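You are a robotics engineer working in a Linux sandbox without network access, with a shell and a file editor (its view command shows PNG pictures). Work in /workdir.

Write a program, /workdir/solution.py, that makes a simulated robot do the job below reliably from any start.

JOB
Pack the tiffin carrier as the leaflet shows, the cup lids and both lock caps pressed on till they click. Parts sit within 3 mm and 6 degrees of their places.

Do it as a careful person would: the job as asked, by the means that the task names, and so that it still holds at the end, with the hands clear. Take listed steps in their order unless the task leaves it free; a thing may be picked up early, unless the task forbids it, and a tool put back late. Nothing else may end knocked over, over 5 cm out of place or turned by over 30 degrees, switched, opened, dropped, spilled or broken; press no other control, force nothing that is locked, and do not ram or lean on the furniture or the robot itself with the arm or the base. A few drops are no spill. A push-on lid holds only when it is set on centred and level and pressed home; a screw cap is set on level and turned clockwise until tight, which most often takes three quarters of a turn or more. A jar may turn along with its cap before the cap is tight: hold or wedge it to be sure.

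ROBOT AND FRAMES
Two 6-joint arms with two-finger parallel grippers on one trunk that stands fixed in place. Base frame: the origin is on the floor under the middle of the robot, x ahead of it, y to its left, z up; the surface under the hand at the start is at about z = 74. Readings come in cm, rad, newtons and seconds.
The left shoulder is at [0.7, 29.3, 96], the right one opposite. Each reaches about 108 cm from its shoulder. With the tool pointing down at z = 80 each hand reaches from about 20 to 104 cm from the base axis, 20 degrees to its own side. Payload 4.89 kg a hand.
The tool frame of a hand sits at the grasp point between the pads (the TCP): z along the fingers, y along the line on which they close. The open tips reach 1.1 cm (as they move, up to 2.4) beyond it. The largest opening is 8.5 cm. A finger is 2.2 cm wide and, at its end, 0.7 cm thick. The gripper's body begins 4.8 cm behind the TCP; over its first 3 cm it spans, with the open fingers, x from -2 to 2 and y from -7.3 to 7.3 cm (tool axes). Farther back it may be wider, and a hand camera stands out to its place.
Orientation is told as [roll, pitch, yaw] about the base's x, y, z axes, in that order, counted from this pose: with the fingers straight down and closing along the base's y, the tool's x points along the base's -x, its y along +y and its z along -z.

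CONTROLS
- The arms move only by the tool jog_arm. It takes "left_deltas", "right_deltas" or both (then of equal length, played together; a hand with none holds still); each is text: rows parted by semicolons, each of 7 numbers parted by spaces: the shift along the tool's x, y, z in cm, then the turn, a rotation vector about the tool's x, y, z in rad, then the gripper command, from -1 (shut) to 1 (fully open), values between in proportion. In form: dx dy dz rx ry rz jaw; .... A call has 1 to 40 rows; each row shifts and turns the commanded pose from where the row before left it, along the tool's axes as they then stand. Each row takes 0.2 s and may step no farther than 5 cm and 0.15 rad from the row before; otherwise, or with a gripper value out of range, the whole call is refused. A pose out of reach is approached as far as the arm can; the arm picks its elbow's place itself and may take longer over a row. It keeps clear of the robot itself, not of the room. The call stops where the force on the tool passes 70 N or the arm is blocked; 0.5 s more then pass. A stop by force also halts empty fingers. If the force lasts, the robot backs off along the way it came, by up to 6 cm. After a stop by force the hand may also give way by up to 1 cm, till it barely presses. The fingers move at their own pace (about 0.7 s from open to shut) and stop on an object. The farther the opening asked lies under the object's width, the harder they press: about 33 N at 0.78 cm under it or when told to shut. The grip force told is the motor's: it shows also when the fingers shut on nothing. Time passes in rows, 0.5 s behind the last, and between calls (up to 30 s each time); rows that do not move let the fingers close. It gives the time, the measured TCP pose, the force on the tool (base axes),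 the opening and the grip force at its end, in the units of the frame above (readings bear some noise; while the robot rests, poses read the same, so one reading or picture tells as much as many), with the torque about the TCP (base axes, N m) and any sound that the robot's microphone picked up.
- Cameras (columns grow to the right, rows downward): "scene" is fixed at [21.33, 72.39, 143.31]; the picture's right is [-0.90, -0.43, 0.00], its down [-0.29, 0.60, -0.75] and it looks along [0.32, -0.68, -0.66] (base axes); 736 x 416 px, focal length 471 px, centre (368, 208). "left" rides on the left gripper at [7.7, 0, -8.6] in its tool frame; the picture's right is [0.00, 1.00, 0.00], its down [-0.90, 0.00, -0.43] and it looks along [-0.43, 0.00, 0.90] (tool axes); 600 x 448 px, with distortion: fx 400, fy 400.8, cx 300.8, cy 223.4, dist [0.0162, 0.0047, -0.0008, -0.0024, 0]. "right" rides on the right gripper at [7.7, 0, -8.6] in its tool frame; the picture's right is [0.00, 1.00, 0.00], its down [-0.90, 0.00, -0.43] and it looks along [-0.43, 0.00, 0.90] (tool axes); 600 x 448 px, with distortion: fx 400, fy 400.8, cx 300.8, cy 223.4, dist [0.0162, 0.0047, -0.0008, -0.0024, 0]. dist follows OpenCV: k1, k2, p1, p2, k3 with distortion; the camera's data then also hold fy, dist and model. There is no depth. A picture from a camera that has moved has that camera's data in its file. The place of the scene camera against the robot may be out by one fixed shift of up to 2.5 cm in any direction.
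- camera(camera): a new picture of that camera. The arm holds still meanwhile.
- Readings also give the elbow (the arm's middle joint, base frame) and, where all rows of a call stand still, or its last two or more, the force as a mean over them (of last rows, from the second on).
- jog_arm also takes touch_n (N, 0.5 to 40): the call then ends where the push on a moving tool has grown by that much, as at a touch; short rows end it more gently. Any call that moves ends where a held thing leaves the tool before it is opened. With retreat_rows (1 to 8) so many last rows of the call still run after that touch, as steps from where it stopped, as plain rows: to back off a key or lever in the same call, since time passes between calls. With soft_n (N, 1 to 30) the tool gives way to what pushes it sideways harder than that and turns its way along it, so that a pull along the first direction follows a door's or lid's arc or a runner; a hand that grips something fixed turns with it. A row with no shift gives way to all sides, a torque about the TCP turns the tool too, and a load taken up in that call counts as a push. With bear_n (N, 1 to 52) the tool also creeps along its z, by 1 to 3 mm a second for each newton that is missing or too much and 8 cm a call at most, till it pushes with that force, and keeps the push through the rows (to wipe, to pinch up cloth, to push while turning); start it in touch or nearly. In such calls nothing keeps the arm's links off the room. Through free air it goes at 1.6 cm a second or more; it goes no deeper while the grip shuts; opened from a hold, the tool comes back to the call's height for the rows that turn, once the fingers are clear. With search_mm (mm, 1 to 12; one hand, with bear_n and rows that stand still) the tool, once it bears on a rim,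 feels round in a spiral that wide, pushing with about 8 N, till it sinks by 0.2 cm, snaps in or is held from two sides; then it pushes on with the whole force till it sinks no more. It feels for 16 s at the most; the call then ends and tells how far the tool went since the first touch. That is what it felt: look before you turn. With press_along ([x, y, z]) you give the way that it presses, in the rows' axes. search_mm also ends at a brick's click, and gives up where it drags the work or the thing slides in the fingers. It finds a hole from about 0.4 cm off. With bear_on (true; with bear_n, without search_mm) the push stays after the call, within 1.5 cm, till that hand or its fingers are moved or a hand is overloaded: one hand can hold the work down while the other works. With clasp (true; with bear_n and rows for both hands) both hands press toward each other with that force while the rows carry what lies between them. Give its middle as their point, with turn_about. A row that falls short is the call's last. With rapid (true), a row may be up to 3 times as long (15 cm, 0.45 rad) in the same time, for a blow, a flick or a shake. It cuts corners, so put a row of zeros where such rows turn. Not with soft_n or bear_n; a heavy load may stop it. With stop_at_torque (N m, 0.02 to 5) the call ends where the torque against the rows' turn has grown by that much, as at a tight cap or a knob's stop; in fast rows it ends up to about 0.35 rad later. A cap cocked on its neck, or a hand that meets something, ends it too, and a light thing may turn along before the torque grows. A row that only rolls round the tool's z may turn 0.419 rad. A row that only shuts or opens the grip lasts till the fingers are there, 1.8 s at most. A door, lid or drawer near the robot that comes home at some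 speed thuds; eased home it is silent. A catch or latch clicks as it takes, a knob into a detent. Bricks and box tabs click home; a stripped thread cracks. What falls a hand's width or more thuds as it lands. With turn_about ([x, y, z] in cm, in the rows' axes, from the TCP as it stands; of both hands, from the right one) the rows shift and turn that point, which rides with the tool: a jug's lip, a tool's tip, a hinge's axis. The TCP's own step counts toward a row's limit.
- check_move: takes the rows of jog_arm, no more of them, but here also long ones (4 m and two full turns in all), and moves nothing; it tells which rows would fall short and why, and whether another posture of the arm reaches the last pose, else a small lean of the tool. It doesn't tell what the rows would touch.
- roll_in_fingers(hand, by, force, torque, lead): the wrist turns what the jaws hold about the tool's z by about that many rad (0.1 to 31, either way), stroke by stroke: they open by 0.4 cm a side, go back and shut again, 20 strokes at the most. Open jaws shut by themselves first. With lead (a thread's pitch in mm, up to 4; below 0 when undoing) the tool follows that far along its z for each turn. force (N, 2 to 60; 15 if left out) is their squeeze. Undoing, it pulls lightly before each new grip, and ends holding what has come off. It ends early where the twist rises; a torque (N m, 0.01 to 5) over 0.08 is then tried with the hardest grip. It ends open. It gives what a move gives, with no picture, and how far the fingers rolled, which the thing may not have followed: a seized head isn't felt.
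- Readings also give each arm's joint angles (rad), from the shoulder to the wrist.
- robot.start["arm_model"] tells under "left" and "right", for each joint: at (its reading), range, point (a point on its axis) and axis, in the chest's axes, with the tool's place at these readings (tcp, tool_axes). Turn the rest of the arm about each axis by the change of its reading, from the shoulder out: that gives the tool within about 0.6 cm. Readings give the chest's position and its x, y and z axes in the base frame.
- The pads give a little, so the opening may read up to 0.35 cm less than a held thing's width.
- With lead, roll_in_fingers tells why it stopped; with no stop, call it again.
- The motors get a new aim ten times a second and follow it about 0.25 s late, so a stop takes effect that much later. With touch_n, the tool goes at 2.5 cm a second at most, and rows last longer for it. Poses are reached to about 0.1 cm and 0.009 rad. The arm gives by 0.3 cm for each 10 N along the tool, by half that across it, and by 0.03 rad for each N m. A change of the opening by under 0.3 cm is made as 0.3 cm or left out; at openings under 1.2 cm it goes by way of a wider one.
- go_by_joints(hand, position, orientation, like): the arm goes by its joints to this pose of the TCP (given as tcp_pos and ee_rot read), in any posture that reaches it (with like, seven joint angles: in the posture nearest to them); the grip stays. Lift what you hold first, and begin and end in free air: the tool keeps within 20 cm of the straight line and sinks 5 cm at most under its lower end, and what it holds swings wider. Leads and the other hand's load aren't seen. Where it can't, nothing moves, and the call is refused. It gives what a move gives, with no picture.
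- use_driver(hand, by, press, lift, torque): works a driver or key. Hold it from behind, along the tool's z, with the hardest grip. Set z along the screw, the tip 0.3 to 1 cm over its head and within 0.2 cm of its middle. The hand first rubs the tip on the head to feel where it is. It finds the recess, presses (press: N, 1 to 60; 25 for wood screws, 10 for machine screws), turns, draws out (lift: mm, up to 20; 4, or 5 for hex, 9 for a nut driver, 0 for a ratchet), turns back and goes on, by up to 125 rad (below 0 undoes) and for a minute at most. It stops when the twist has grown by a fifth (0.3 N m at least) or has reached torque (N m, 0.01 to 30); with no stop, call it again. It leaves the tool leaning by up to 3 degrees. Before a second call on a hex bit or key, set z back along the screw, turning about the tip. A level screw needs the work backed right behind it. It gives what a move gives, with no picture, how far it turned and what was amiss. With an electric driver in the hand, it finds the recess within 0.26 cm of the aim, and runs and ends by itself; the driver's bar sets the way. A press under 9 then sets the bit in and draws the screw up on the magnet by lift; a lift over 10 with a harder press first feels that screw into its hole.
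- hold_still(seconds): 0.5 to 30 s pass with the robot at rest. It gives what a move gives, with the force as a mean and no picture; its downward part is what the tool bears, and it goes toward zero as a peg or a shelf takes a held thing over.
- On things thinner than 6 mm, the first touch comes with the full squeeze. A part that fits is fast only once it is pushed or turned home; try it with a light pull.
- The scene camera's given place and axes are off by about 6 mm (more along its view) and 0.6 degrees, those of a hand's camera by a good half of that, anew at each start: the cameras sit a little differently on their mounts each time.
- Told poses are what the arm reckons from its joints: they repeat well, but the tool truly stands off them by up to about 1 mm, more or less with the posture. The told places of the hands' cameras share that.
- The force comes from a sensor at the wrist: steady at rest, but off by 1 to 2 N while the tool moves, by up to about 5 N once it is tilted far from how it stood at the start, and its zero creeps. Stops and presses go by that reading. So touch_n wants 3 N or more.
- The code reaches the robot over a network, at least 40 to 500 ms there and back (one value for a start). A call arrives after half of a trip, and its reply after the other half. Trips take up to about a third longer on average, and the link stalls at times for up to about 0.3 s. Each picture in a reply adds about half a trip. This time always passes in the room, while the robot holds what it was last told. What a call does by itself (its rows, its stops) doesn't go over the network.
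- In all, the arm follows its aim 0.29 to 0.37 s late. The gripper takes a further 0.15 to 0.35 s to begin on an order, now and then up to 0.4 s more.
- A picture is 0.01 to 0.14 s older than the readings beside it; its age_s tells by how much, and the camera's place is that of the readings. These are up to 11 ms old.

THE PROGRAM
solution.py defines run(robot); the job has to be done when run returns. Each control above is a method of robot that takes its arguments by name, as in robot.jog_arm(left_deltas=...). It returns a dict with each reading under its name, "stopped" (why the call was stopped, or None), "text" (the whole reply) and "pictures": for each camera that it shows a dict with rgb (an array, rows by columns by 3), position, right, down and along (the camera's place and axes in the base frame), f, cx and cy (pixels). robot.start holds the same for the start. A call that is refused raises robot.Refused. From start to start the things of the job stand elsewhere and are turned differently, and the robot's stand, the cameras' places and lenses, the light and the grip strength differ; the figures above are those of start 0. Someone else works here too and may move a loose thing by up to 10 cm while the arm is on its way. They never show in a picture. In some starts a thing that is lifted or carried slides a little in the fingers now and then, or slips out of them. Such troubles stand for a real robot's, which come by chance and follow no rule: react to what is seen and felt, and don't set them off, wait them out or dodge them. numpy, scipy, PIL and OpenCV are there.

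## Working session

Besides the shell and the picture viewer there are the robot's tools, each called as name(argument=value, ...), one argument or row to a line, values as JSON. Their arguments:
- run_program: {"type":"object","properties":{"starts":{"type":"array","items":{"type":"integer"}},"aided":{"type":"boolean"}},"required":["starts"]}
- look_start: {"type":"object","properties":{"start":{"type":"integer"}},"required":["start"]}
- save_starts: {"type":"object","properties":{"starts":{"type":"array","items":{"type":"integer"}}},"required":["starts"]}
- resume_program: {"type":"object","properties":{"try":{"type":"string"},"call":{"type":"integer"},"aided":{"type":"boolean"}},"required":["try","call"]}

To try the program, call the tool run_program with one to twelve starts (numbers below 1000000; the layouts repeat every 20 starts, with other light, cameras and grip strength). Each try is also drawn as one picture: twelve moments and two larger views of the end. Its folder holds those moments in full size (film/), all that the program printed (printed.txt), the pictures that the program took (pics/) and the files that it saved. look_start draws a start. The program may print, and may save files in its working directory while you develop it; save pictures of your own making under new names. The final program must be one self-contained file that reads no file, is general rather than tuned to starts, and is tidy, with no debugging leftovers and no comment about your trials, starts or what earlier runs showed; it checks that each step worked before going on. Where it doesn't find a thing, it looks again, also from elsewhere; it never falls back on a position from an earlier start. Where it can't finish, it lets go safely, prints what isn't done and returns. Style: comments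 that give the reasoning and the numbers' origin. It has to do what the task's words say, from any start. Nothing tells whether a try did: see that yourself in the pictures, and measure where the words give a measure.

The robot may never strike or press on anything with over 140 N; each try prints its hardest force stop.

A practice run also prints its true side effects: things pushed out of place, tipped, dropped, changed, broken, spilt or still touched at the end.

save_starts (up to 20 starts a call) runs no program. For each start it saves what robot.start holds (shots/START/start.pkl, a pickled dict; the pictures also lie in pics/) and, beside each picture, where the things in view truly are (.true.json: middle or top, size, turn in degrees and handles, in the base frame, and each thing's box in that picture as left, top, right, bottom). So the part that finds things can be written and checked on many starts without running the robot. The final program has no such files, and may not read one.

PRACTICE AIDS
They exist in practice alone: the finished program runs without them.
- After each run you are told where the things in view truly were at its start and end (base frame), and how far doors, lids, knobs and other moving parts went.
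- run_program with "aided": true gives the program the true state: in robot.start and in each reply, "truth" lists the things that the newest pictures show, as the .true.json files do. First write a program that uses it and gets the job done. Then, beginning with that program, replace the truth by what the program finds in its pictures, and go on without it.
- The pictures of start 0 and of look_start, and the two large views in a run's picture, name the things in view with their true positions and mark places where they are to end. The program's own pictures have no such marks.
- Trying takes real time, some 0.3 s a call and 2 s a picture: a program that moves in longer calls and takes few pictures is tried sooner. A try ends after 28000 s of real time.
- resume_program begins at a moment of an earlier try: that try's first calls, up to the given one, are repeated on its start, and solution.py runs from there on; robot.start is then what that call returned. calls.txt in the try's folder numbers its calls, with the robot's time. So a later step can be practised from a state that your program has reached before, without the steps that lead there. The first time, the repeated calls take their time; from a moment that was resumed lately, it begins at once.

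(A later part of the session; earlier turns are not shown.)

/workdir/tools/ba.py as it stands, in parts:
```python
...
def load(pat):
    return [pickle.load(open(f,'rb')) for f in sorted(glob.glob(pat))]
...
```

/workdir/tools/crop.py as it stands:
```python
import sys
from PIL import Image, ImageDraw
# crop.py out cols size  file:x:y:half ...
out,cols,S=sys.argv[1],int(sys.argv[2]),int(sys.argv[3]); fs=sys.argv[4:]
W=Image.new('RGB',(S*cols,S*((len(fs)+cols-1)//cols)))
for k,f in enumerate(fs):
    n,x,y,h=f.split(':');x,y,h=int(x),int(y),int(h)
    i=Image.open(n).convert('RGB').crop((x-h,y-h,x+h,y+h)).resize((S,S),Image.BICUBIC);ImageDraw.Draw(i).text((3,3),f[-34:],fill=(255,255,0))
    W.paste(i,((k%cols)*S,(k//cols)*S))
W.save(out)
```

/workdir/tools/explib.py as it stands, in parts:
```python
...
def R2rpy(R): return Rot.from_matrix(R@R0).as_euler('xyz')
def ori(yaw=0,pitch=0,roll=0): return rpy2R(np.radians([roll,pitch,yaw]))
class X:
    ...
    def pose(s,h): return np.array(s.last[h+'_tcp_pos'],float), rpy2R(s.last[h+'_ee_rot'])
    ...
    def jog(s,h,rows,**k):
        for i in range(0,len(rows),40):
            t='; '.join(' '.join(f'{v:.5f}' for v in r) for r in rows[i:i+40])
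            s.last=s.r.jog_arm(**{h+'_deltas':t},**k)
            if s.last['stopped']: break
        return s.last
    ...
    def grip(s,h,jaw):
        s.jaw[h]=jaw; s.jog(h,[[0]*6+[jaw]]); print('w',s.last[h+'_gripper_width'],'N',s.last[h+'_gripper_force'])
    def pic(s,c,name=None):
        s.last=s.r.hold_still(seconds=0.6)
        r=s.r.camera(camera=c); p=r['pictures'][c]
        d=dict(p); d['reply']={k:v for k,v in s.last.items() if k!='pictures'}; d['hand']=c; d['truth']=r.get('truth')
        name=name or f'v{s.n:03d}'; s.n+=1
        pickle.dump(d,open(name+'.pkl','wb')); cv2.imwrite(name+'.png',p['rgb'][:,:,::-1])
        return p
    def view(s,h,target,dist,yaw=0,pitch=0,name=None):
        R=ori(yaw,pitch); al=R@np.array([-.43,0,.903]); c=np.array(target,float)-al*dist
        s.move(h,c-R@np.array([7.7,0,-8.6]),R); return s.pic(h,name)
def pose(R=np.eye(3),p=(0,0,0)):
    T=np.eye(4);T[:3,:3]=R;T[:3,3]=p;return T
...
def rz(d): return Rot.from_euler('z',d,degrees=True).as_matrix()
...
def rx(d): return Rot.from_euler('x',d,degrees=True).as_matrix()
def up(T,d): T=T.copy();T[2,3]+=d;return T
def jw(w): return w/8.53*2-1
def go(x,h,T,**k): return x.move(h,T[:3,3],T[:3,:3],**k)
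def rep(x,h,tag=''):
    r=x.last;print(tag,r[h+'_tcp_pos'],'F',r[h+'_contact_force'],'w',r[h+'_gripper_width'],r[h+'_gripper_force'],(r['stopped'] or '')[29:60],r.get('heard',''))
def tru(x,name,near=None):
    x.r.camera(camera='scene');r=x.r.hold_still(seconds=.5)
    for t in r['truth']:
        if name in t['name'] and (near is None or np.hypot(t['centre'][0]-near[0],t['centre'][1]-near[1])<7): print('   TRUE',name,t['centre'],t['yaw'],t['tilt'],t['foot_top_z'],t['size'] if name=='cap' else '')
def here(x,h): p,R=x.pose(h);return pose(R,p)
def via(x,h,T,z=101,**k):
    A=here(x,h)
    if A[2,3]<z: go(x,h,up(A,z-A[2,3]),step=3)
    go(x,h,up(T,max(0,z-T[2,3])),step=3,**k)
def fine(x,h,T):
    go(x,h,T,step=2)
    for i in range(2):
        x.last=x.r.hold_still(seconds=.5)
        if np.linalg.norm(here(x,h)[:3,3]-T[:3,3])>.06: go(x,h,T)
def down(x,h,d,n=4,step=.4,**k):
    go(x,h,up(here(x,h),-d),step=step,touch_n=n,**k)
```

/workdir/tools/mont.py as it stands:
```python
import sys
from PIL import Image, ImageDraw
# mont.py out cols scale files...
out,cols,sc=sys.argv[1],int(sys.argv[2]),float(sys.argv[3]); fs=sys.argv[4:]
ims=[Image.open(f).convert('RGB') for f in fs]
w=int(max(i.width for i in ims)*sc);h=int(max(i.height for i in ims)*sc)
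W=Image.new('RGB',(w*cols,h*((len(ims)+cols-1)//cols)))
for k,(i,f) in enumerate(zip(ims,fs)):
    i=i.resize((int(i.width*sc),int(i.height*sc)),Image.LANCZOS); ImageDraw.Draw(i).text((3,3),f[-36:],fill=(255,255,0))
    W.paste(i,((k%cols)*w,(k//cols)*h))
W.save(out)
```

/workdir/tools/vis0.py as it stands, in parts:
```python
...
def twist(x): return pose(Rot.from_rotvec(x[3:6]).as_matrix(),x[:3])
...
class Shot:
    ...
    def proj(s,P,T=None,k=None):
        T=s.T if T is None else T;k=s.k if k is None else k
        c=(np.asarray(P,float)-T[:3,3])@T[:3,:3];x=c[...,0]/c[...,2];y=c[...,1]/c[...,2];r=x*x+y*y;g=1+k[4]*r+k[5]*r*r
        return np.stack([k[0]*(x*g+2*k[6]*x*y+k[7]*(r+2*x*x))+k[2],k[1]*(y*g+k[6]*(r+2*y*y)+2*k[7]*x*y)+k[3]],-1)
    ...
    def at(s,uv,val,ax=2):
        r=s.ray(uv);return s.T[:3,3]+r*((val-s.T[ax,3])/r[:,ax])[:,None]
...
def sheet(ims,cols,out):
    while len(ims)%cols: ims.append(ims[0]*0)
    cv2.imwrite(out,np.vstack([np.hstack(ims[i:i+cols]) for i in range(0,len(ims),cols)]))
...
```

View /workdir/out/m1.png

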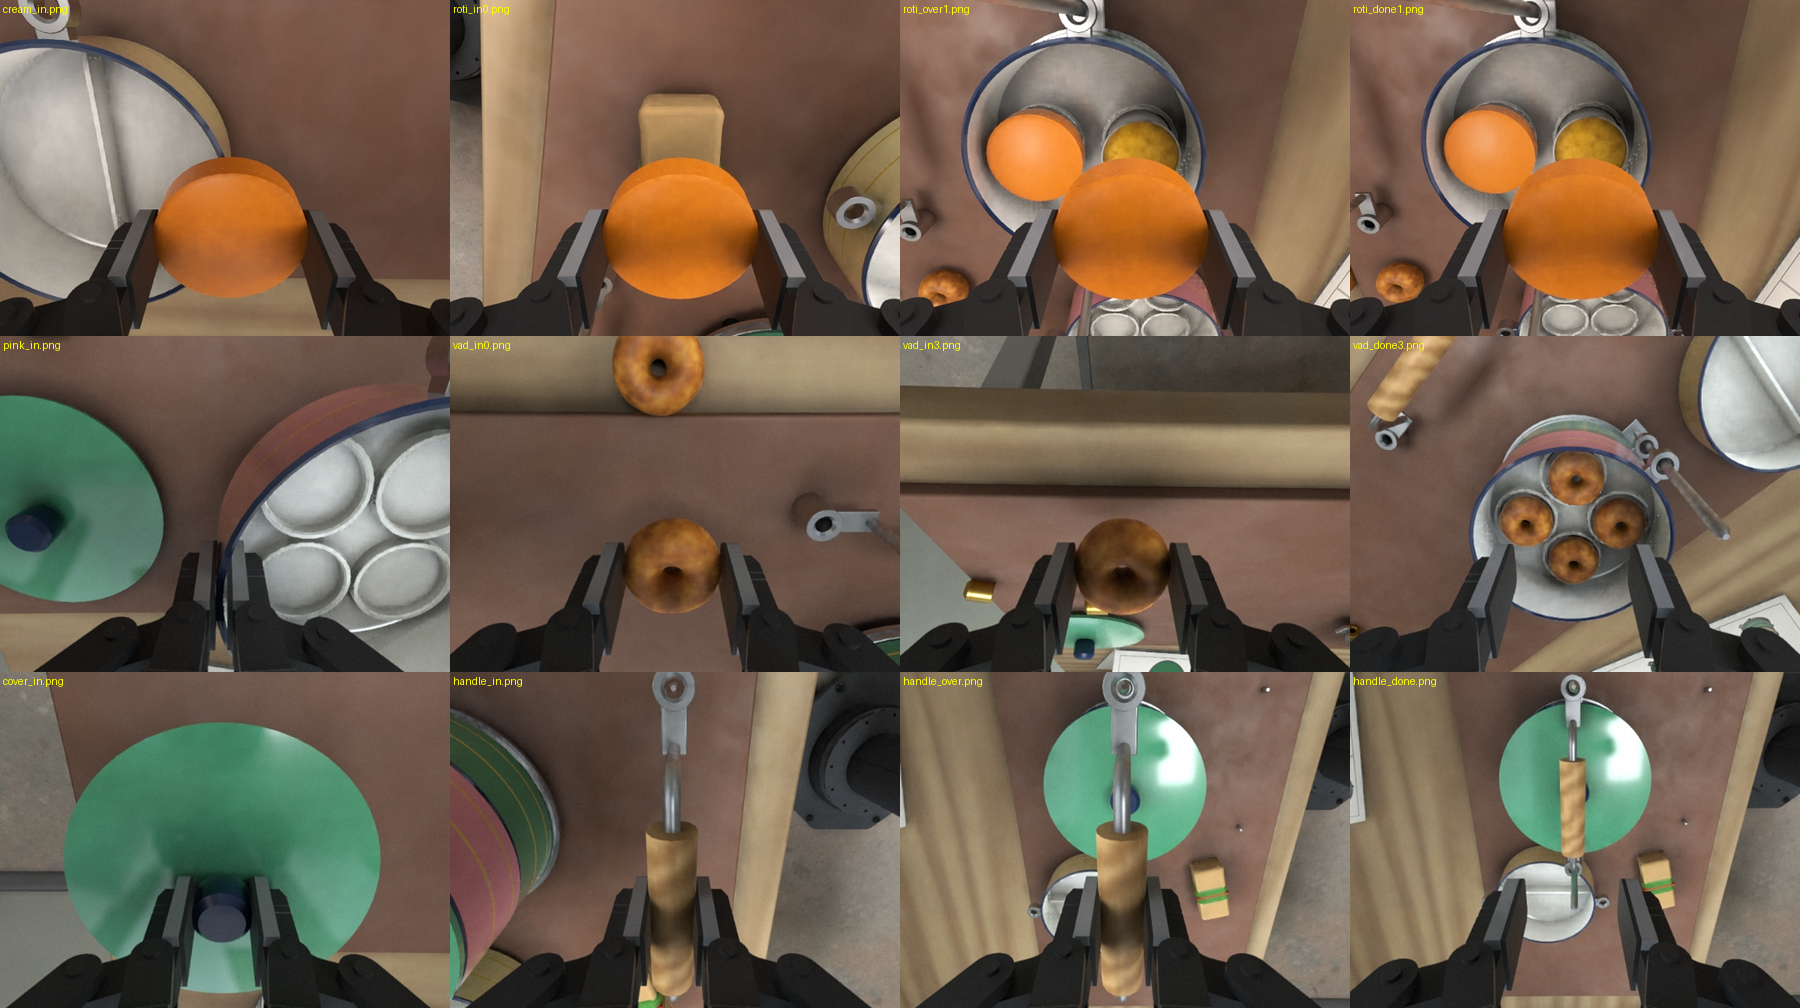

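```bash
cd /workdir; cat > tools/g4.py <<'E'
import sys;sys.path.insert(0,'tools')
from vis0 import *
he=pickle.load(open('out/he2.pkl','rb'))
c=np.array([101.423,-16.619,86.166]);n=np.array([-0.844,0.196,0.499]);n/=np.linalg.norm(n)
u=np.cross([0,0,1],n);u/=np.linalg.norm(u);v=np.cross(n,u)
ims=[]
for f,p in (('l6',[103.342,-7.482,85.83]),('l7',[101.523,-15.339,85.833])):
    s=Shot(f'runs/008_start0/{f}.pkl',he)
    g=(np.arange(900)-450)/130
    P=np.array(p)+g[None,:,None]*u-g[:,None,None]*v
    uv=s.proj(P).astype(np.float32)
    ims.append(cv2.remap(s.rgb[:,:,::-1],uv[...,0],uv[...,1],cv2.INTER_CUBIC))
sheet(ims,2,'out/leafrect.png')
E
python3 tools/g4.py
```

```text
(no output)
```

View /workdir/out/leafrect.png

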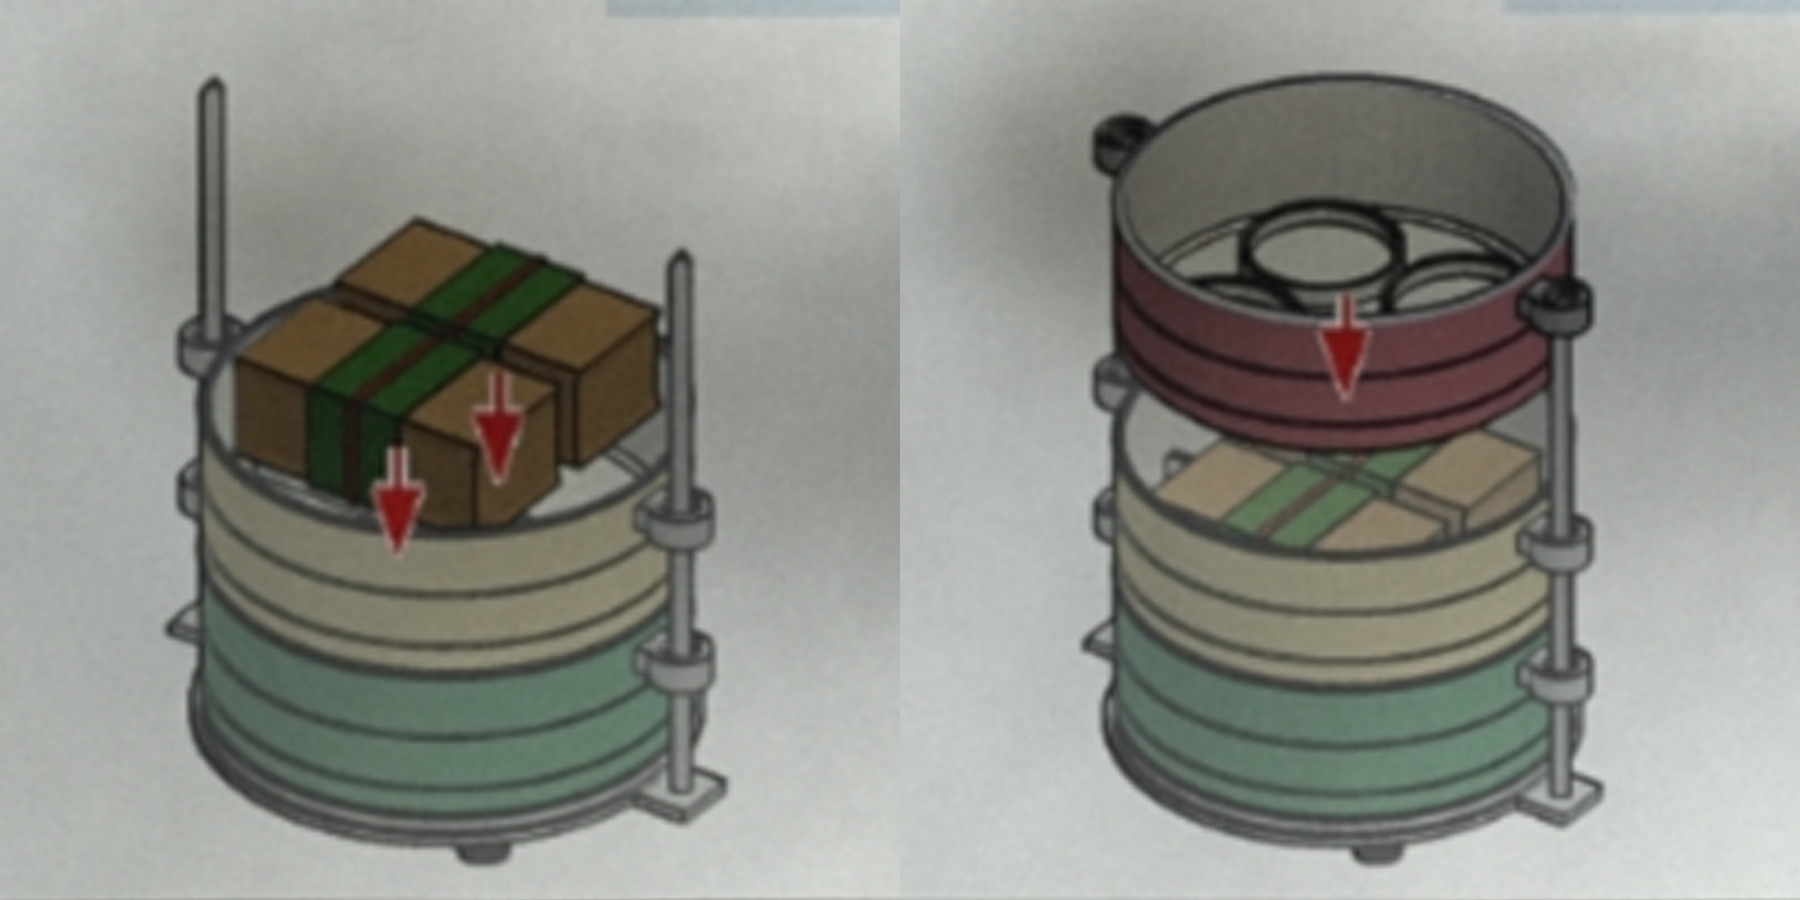

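```bash
cd /workdir; cat > tools/e8.py <<'E'
def run(robot):
    x=X(robot);h='left'
    for k,(c,yaw,s,w) in enumerate((([57.5,7.3,78.2],-75,-2.55,3.7),([58.1,43.8,77.2],-123,2.55,3.3))):
        C=pose(ori(yaw),[c[0],c[1],c[2]-.85+2.2])
        via(x,h,C,90,jaw=jw(5.4));go(x,h,C,step=2);x.pic(h,f'roti_at{k}');x.grip(h,jw(w));go(x,h,up(C,4));x.pic(h,f'roti_in{k}')
        P=pose(ori(0),[73.5,9+s,82.5]);via(x,h,P,89);fine(x,h,P)
        down(x,h,3.5,3.5,.25);rep(x,h,'roti down');x.grip(h,jw(4.4));go(x,h,up(here(x,h),8));x.pic(h,f'roti_done{k}');tru(x,'roti',[73.5,9])
    via(x,h,pose(ori(),[60,30,104]),104)
    h='right'
    R=ori(-90,45);cap=pose(rx(90),[63.9,-43.3,75.8])   # cap z: from bore to top
    C=pose(R,[63.9,-43.3-1.1,77.45])
    via(x,h,C,90,jaw=jw(3.5));go(x,h,up(C,3));x.pic(h,'cap_pre');tru(x,'cap');go(x,h,C,touch_n=4,step=.5);rep(x,h,'at');x.grip(h,-1);go(x,h,up(C,4));x.pic(h,'cap_in');tru(x,'cap')
    G=np.linalg.inv(cap)@C
    P=pose(rz(180),[69.5,-17.5,93.9+1.1+1])@G
    print(R2rpy(P[:3,:3]))
    if abs(R2rpy(P[:3,:3])[2]-1.57)>1: P=pose(rz(0),[69.5,-17.5,93.9+1.1+1])@G
    via(x,h,pose(ori(0,0),[65,-35,100]),100);go(x,h,up(P,4));fine(x,h,P);x.pic(h,'cap_over');tru(x,'cap')
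    x.view('left',[69.5,-17.5,94],20,-30,-55,'cap_side')
    down(x,h,1.9,3.5,.2);rep(x,h,'cap down');x.pic('left','cap_side2');x.grip(h,jw(3));x.pic('left','cap_side3');tru(x,'cap');go(x,h,up(here(x,h),6))
    x.jaw[h]=-1;go(x,h,pose(ori(90),[69.5,-17.5,102]));down(x,h,7,3.5,.3);rep(x,h,'tips');x.pic('left','cap_side4')
    for f in (8,14,20,30):
        x.jog(h,[[0]*6+[x.jaw[h]]]*5,bear_n=f,press_along=[-.2,0,.98]);rep(x,h,f'bear{f}')
        if x.last.get('heard'): break
    x.pic('left','cap_side5');go(x,h,up(here(x,h),6));tru(x,'cap');tru(x,'frame')
E
cat tools/explib.py tools/e8.py > solution.py
```

```text
(no output)
```

run_program(
  starts=[0],
  aided=true,
)

```text
start 0: the program ran to its end; ended at 128 s after 96 calls; force stops 0; side effects: none; picture: runs/009_start0/film.png
truly, at the start (base frame, cm): tiffin frame middle [69.5, -9.5, 84.4], turned -90.0 degrees; green tiffin tier middle [75.8, 35.0, 77.6], turned -22.0 degrees; cream tiffin tier middle [73.5, 9.0, 77.6], turned 0.0 degrees; pink tiffin tier middle [73.5, -28.0, 77.6], turned 0.0 degrees; dhal cup middle [60.5, 30.0, 76.5], turned -90.0 degrees; dhal cup middle [60.5, 21.5, 76.5], turned -90.0 degrees; roti parcel middle [57.5, 7.3, 76.6], turned 105.0 degrees; roti parcel middle [58.1, 43.8, 75.6], turned -123.0 degrees; vadai fritter middle [47.4, -25.7, 75.1], turned -90.0 degrees; vadai fritter middle [48.3, -41.0, 75.6], turned 12.0 degrees; vadai fritter middle [54.8, -25.1, 76.1], turned 36.0 degrees; vadai fritter middle [56.0, -40.7, 76.1], turned 155.0 degrees; tiffin cover middle [74.5, -45.3, 76.6], turned -90.0 degrees; tiffin handle middle [54.5, -9.5, 78.8], turned -90.0 degrees; orange cup lid middle [53.3, 30.0, 75.8], turned -90.0 degrees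; orange cup lid middle [53.3, 21.0, 75.8], turned -90.0 degrees
truly, at the end (base frame, cm): tiffin frame middle [69.5, -9.5, 84.4], turned -90.0 degrees; green tiffin tier middle [75.8, 35.0, 77.6], turned -22.0 degrees; cream tiffin tier middle [73.5, 9.0, 77.6], turned 0.0 degrees; pink tiffin tier middle [73.5, -28.0, 77.6], turned 0.0 degrees; dhal cup middle [60.5, 30.0, 76.5], turned -90.0 degrees; dhal cup middle [60.5, 21.5, 76.5], turned -90.0 degrees; roti parcel middle [73.5, 6.1, 77.1], turned 179.0 degrees; roti parcel middle [73.5, 11.6, 77.1], turned 0.0 degrees; vadai fritter middle [47.4, -25.7, 75.1], turned -90.0 degrees; vadai fritter middle [54.8, -25.1, 76.1], turned 36.0 degrees; tiffin cover middle [74.5, -45.3, 76.6], turned -90.0 degrees; tiffin handle middle [54.5, -9.5, 78.8], turned -90.0 degrees; orange cup lid middle [53.3, 30.0, 75.8], turned -90.0 degrees; orange cup lid middle [53.3, 21.0, 75.8], turned -90.0 degrees; brass lock cap middle [69.5, -17.5, 93.6], turned -92.0 degrees; brown work board middle [66.5, -9.5, 75.1], turned -90.0 degrees
w 4.0 N 18.3
roti down [73.52, 6.45, 80.11] F [-0.3, -0.3, 0.2] w 4.0 18.9 : the force on the tool changed 
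w 4.45 N 0.1
   TRUE roti [73.4, 6.4, 77.1] 180.0 0 [75.5, 78.7] 
w 4.0 N 26.0
roti down [73.5, 11.62, 80.09] F [0.0, 0.1, 0.3] w 4.0 25.3 : the force on the tool changed 
w 4.45 N 0.0
   TRUE roti [73.5, 6.1, 77.1] 179.0 0 [75.5, 78.7] 
   TRUE roti [73.5, 11.6, 77.1] 0.0 0 [75.5, 78.7] 
at [63.9, -44.37, 77.49] F [-0.2, 0.0, 0.4] w 3.48 0.1  
w 1.69 N 32.5
[-2.22044605e-16 -7.85398163e-01  1.57079633e+00]
cap down [69.45, -19.17, 95.29] F [0.0, -0.5, -0.2] w 1.69 33.1  
w 2.99 N 0.1
   TRUE cap [69.5, -17.5, 93.7] -92.0 0 [92.7, 94.8] [1.7, 1.7, 2.1]
tips [69.54, -17.53, 97.14] F [0.2, -0.2, 1.0] w 0.0 23.0 ): the force on the tool change 
bear8 [69.55, -17.48, 97.12] F [-0.3, -1.7, 7.6] w 0.0 23.4  
bear14 [69.56, -17.47, 97.12] F [-1.5, -3.3, 14.1] w 0.0 23.3  
bear20 [69.58, -17.47, 97.11] F [-2.4, -3.8, 19.8] w 0.0 23.3  
bear30 [69.58, -17.46, 96.99] F [-5.8, -7.4, 27.8] w 0.0 23.2  snap
right aim [ 69.58 -17.46 102.99] err [ 0.01  0.17 -1.46] [ 0.009  0.004 -0.   ] F [0.5, 0.0, 0.0] t 125.4 []
   TRUE cap [69.5, -17.5, 93.6] -92.0 0 [92.6, 94.7] [1.7, 1.7, 2.1]
   TRUE frame [69.5, -9.5, 84.4] -90.0 0 [75.0, 93.9]
```

```bash
cd /workdir; cd runs/009_start0; python3 ../../tools/mont.py ../../out/m1.png 4 0.75 roti_at0.png roti_in0.png roti_done1.png cap_pre.png cap_in.png cap_over.png cap_side.png cap_side2.png cap_side3.png cap_side4.png cap_side5.png
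```

```text
(no output)
```

View /workdir/out/m1.png

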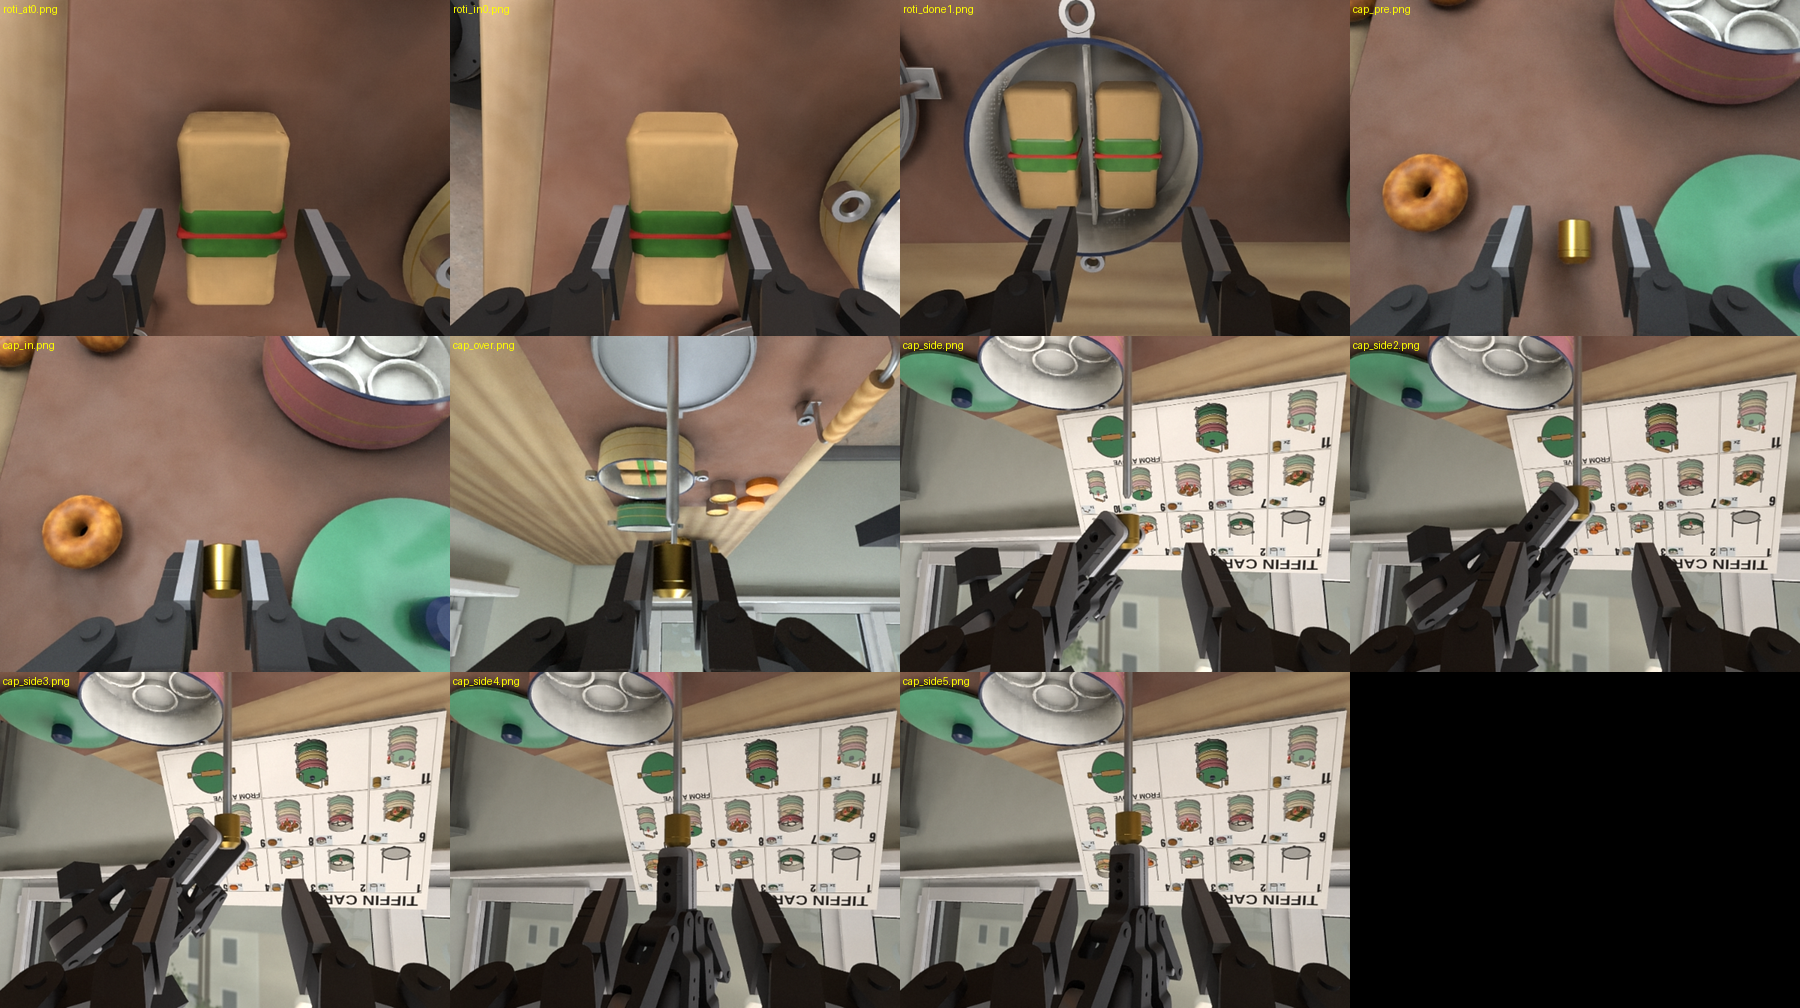

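```bash
cd /workdir; python3 tools/crop.py out/m1.png 3 560 runs/005_start0/cal_r10.png:95:365:85 shots/13/pics/000_right.png:500:345:85 runs/004_start0/g_front_-1.png:307:165:55; python3 - <<'E'
import sys;sys.path.insert(0,'tools')
from vis0 import *
he=pickle.load(open('out/he2.pkl','rb'))
MC=pose(Rot.from_euler('ZXY',[90,-25.52,0],degrees=True).as_matrix(),[7.71,0,-8.58])
s=Shot('runs/004_start0/g_front_-1.pkl' if 0 else 'runs/005_start0/cal_r10.pkl',he)
s.T=MC@twist(he['right'])
print(s.at([[118,299],[138,298],[46,401],[68,402],[76,402],[146,298]],1.1,0))
print(s.at([[146,298],[154,328],[152,342],[88,442],[76,404]],-4.265,1))
E
```

```text
[[ 1.1   -4.869  0.781]
 [ 1.1   -4.342  0.828]
 [ 1.1   -4.902 -2.559]
 [ 1.1   -4.459 -2.587]
 [ 1.1   -4.303 -2.588]
 [ 1.1   -4.123  0.829]]
[[ 0.876 -4.265  1.134]
 [-0.328 -4.265  1.273]
 [-0.6   -4.265  0.972]
 [ 0.018 -4.265 -2.661]
 [ 1.122 -4.265 -2.653]]
```

View /workdir/out/m1.png

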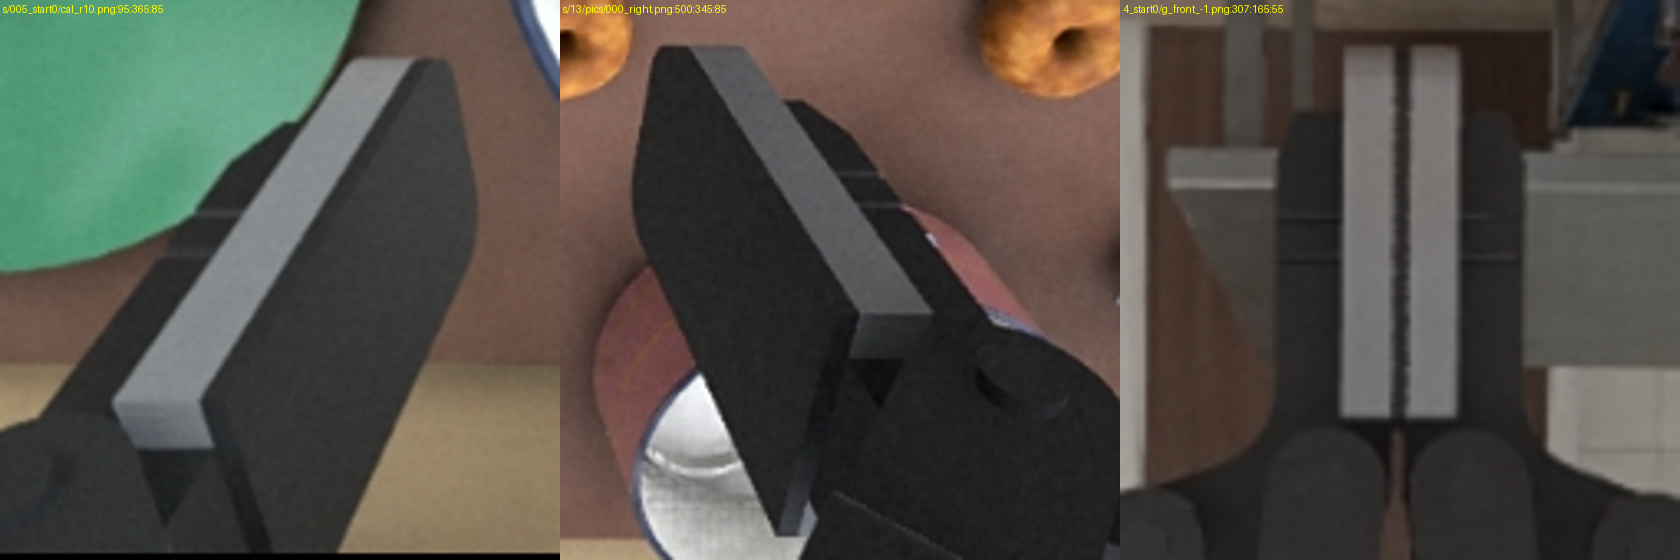

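```bash
cd /workdir; ls; ls tools runs out; wc -l tools/*.py; cat tools/explib.py
```

```text
out
pics
runs
shots
solution.py
src
start0
tools
out:
he0.pkl
he1.pkl
he2.pkl
leaf0.png
leaf1.png
leaf2.png
leafB.png
leafrect.png
m1.png
m2.png
m3.png
scenes0.png
scenes1.png

runs:
002_start0
003_start0
004_start0
005_start0
006_start0
007_start0
008_start0
009_start0

tools:
ba.py
chk.py
crop.py
dump.py
e1.py
e2.py
e3.py
e4.py
e5.py
e6.py
e7.py
e8.py
explib.py
g1.py
g2.py
g3.py
g4.py
mont.py
vis0.py
   53 tools/ba.py
   19 tools/chk.py
   10 tools/crop.py
    9 tools/dump.py
   10 tools/e1.py
   29 tools/e2.py
   17 tools/e3.py
   20 tools/e4.py
   17 tools/e5.py
   31 tools/e6.py
   34 tools/e7.py
   24 tools/e8.py
   72 tools/explib.py
   23 tools/g1.py
   64 tools/g2.py
   17 tools/g3.py
   13 tools/g4.py
   11 tools/mont.py
   89 tools/vis0.py
  562 total
import numpy as np, cv2, math, pickle
from scipy.spatial.transform import Rotation as Rot
R0=np.diag([-1.,1,-1])
def rpy2R(r): return Rot.from_euler('xyz',r).as_matrix()@R0
def R2rpy(R): return Rot.from_matrix(R@R0).as_euler('xyz')
def ori(yaw=0,pitch=0,roll=0): return rpy2R(np.radians([roll,pitch,yaw]))
class X:
    verbose=False
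    def __init__(s,robot):
        s.r=robot; s.last=robot.start; s.jaw={'left':1.,'right':1.}; s.n=0
    def pose(s,h): return np.array(s.last[h+'_tcp_pos'],float), rpy2R(s.last[h+'_ee_rot'])
    def rows(s,h,p1,R1,jaw,step=4.,rstep=.13,start=None):
        p,R=start or s.pose(h)
        p1=np.array(p1,float)
        rv=Rot.from_matrix(R.T@R1).as_rotvec()
        n=max(1,int(math.ceil(max(np.linalg.norm(p1-p)/step,np.linalg.norm(rv)/rstep))))
        out=[];dR=Rot.from_rotvec(rv/n).as_matrix()
        for i in range(n):
            d=R.T@((p1-p)/n); out.append(list(d)+list(rv/n)+[jaw]); R=R@dR
        return out
    def jog(s,h,rows,**k):
        for i in range(0,len(rows),40):
            t='; '.join(' '.join(f'{v:.5f}' for v in r) for r in rows[i:i+40])
            s.last=s.r.jog_arm(**{h+'_deltas':t},**k)
            if s.last['stopped']: break
        return s.last
    def move(s,h,p,R=None,jaw=None,step=4.,rstep=.13,**k):
        if R is None:R=s.pose(h)[1]
        if jaw is not None:s.jaw[h]=jaw
        s.jog(h,s.rows(h,p,R,s.jaw[h],step,rstep),**k)
        q,Q=s.pose(h)
        if s.verbose or (np.linalg.norm(q-np.array(p))>.5 and not s.last['stopped']): print(h,'aim',np.round(p,2),'err',np.round(q-np.array(p),2),np.round(Rot.from_matrix(Q@R.T).as_rotvec(),3),'F',s.last[h+'_contact_force'],'t',s.last['t'],list(s.last['pictures']))
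        return s.last
    def grip(s,h,jaw):
        s.jaw[h]=jaw; s.jog(h,[[0]*6+[jaw]]); print('w',s.last[h+'_gripper_width'],'N',s.last[h+'_gripper_force'])
    def pic(s,c,name=None):
        s.last=s.r.hold_still(seconds=0.6)
        r=s.r.camera(camera=c); p=r['pictures'][c]
        d=dict(p); d['reply']={k:v for k,v in s.last.items() if k!='pictures'}; d['hand']=c; d['truth']=r.get('truth')
        name=name or f'v{s.n:03d}'; s.n+=1
        pickle.dump(d,open(name+'.pkl','wb')); cv2.imwrite(name+'.png',p['rgb'][:,:,::-1])
        return p
    def view(s,h,target,dist,yaw=0,pitch=0,name=None):
        R=ori(yaw,pitch); al=R@np.array([-.43,0,.903]); c=np.array(target,float)-al*dist
        s.move(h,c-R@np.array([7.7,0,-8.6]),R); return s.pic(h,name)
def pose(R=np.eye(3),p=(0,0,0)):
    T=np.eye(4);T[:3,:3]=R;T[:3,3]=p;return T
def twist(x): return pose(Rot.from_rotvec(x[3:6]).as_matrix(),x[:3])
def rz(d): return Rot.from_euler('z',d,degrees=True).as_matrix()
def ry(d): return Rot.from_euler('y',d,degrees=True).as_matrix()
def rx(d): return Rot.from_euler('x',d,degrees=True).as_matrix()
def up(T,d): T=T.copy();T[2,3]+=d;return T
def jw(w): return w/8.53*2-1
def go(x,h,T,**k): return x.move(h,T[:3,3],T[:3,:3],**k)
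def rep(x,h,tag=''):
    r=x.last;print(tag,r[h+'_tcp_pos'],'F',r[h+'_contact_force'],'w',r[h+'_gripper_width'],r[h+'_gripper_force'],(r['stopped'] or '')[29:60],r.get('heard',''))
def tru(x,name,near=None):
    x.r.camera(camera='scene');r=x.r.hold_still(seconds=.5)
    for t in r['truth']:
        if name in t['name'] and (near is None or np.hypot(t['centre'][0]-near[0],t['centre'][1]-near[1])<7): print('   TRUE',name,t['centre'],t['yaw'],t['tilt'],t['foot_top_z'],t['size'] if name=='cap' else '')
def here(x,h): p,R=x.pose(h);return pose(R,p)
def via(x,h,T,z=101,**k):
    A=here(x,h)
    if A[2,3]<z: go(x,h,up(A,z-A[2,3]),step=3)
    go(x,h,up(T,max(0,z-T[2,3])),step=3,**k)
def fine(x,h,T):
    go(x,h,T,step=2)
    for i in range(2):
        x.last=x.r.hold_still(seconds=.5)
        if np.linalg.norm(here(x,h)[:3,3]-T[:3,3])>.06: go(x,h,T)
def down(x,h,d,n=4,step=.4,**k):
    go(x,h,up(here(x,h),-d),step=step,touch_n=n,**k)
```

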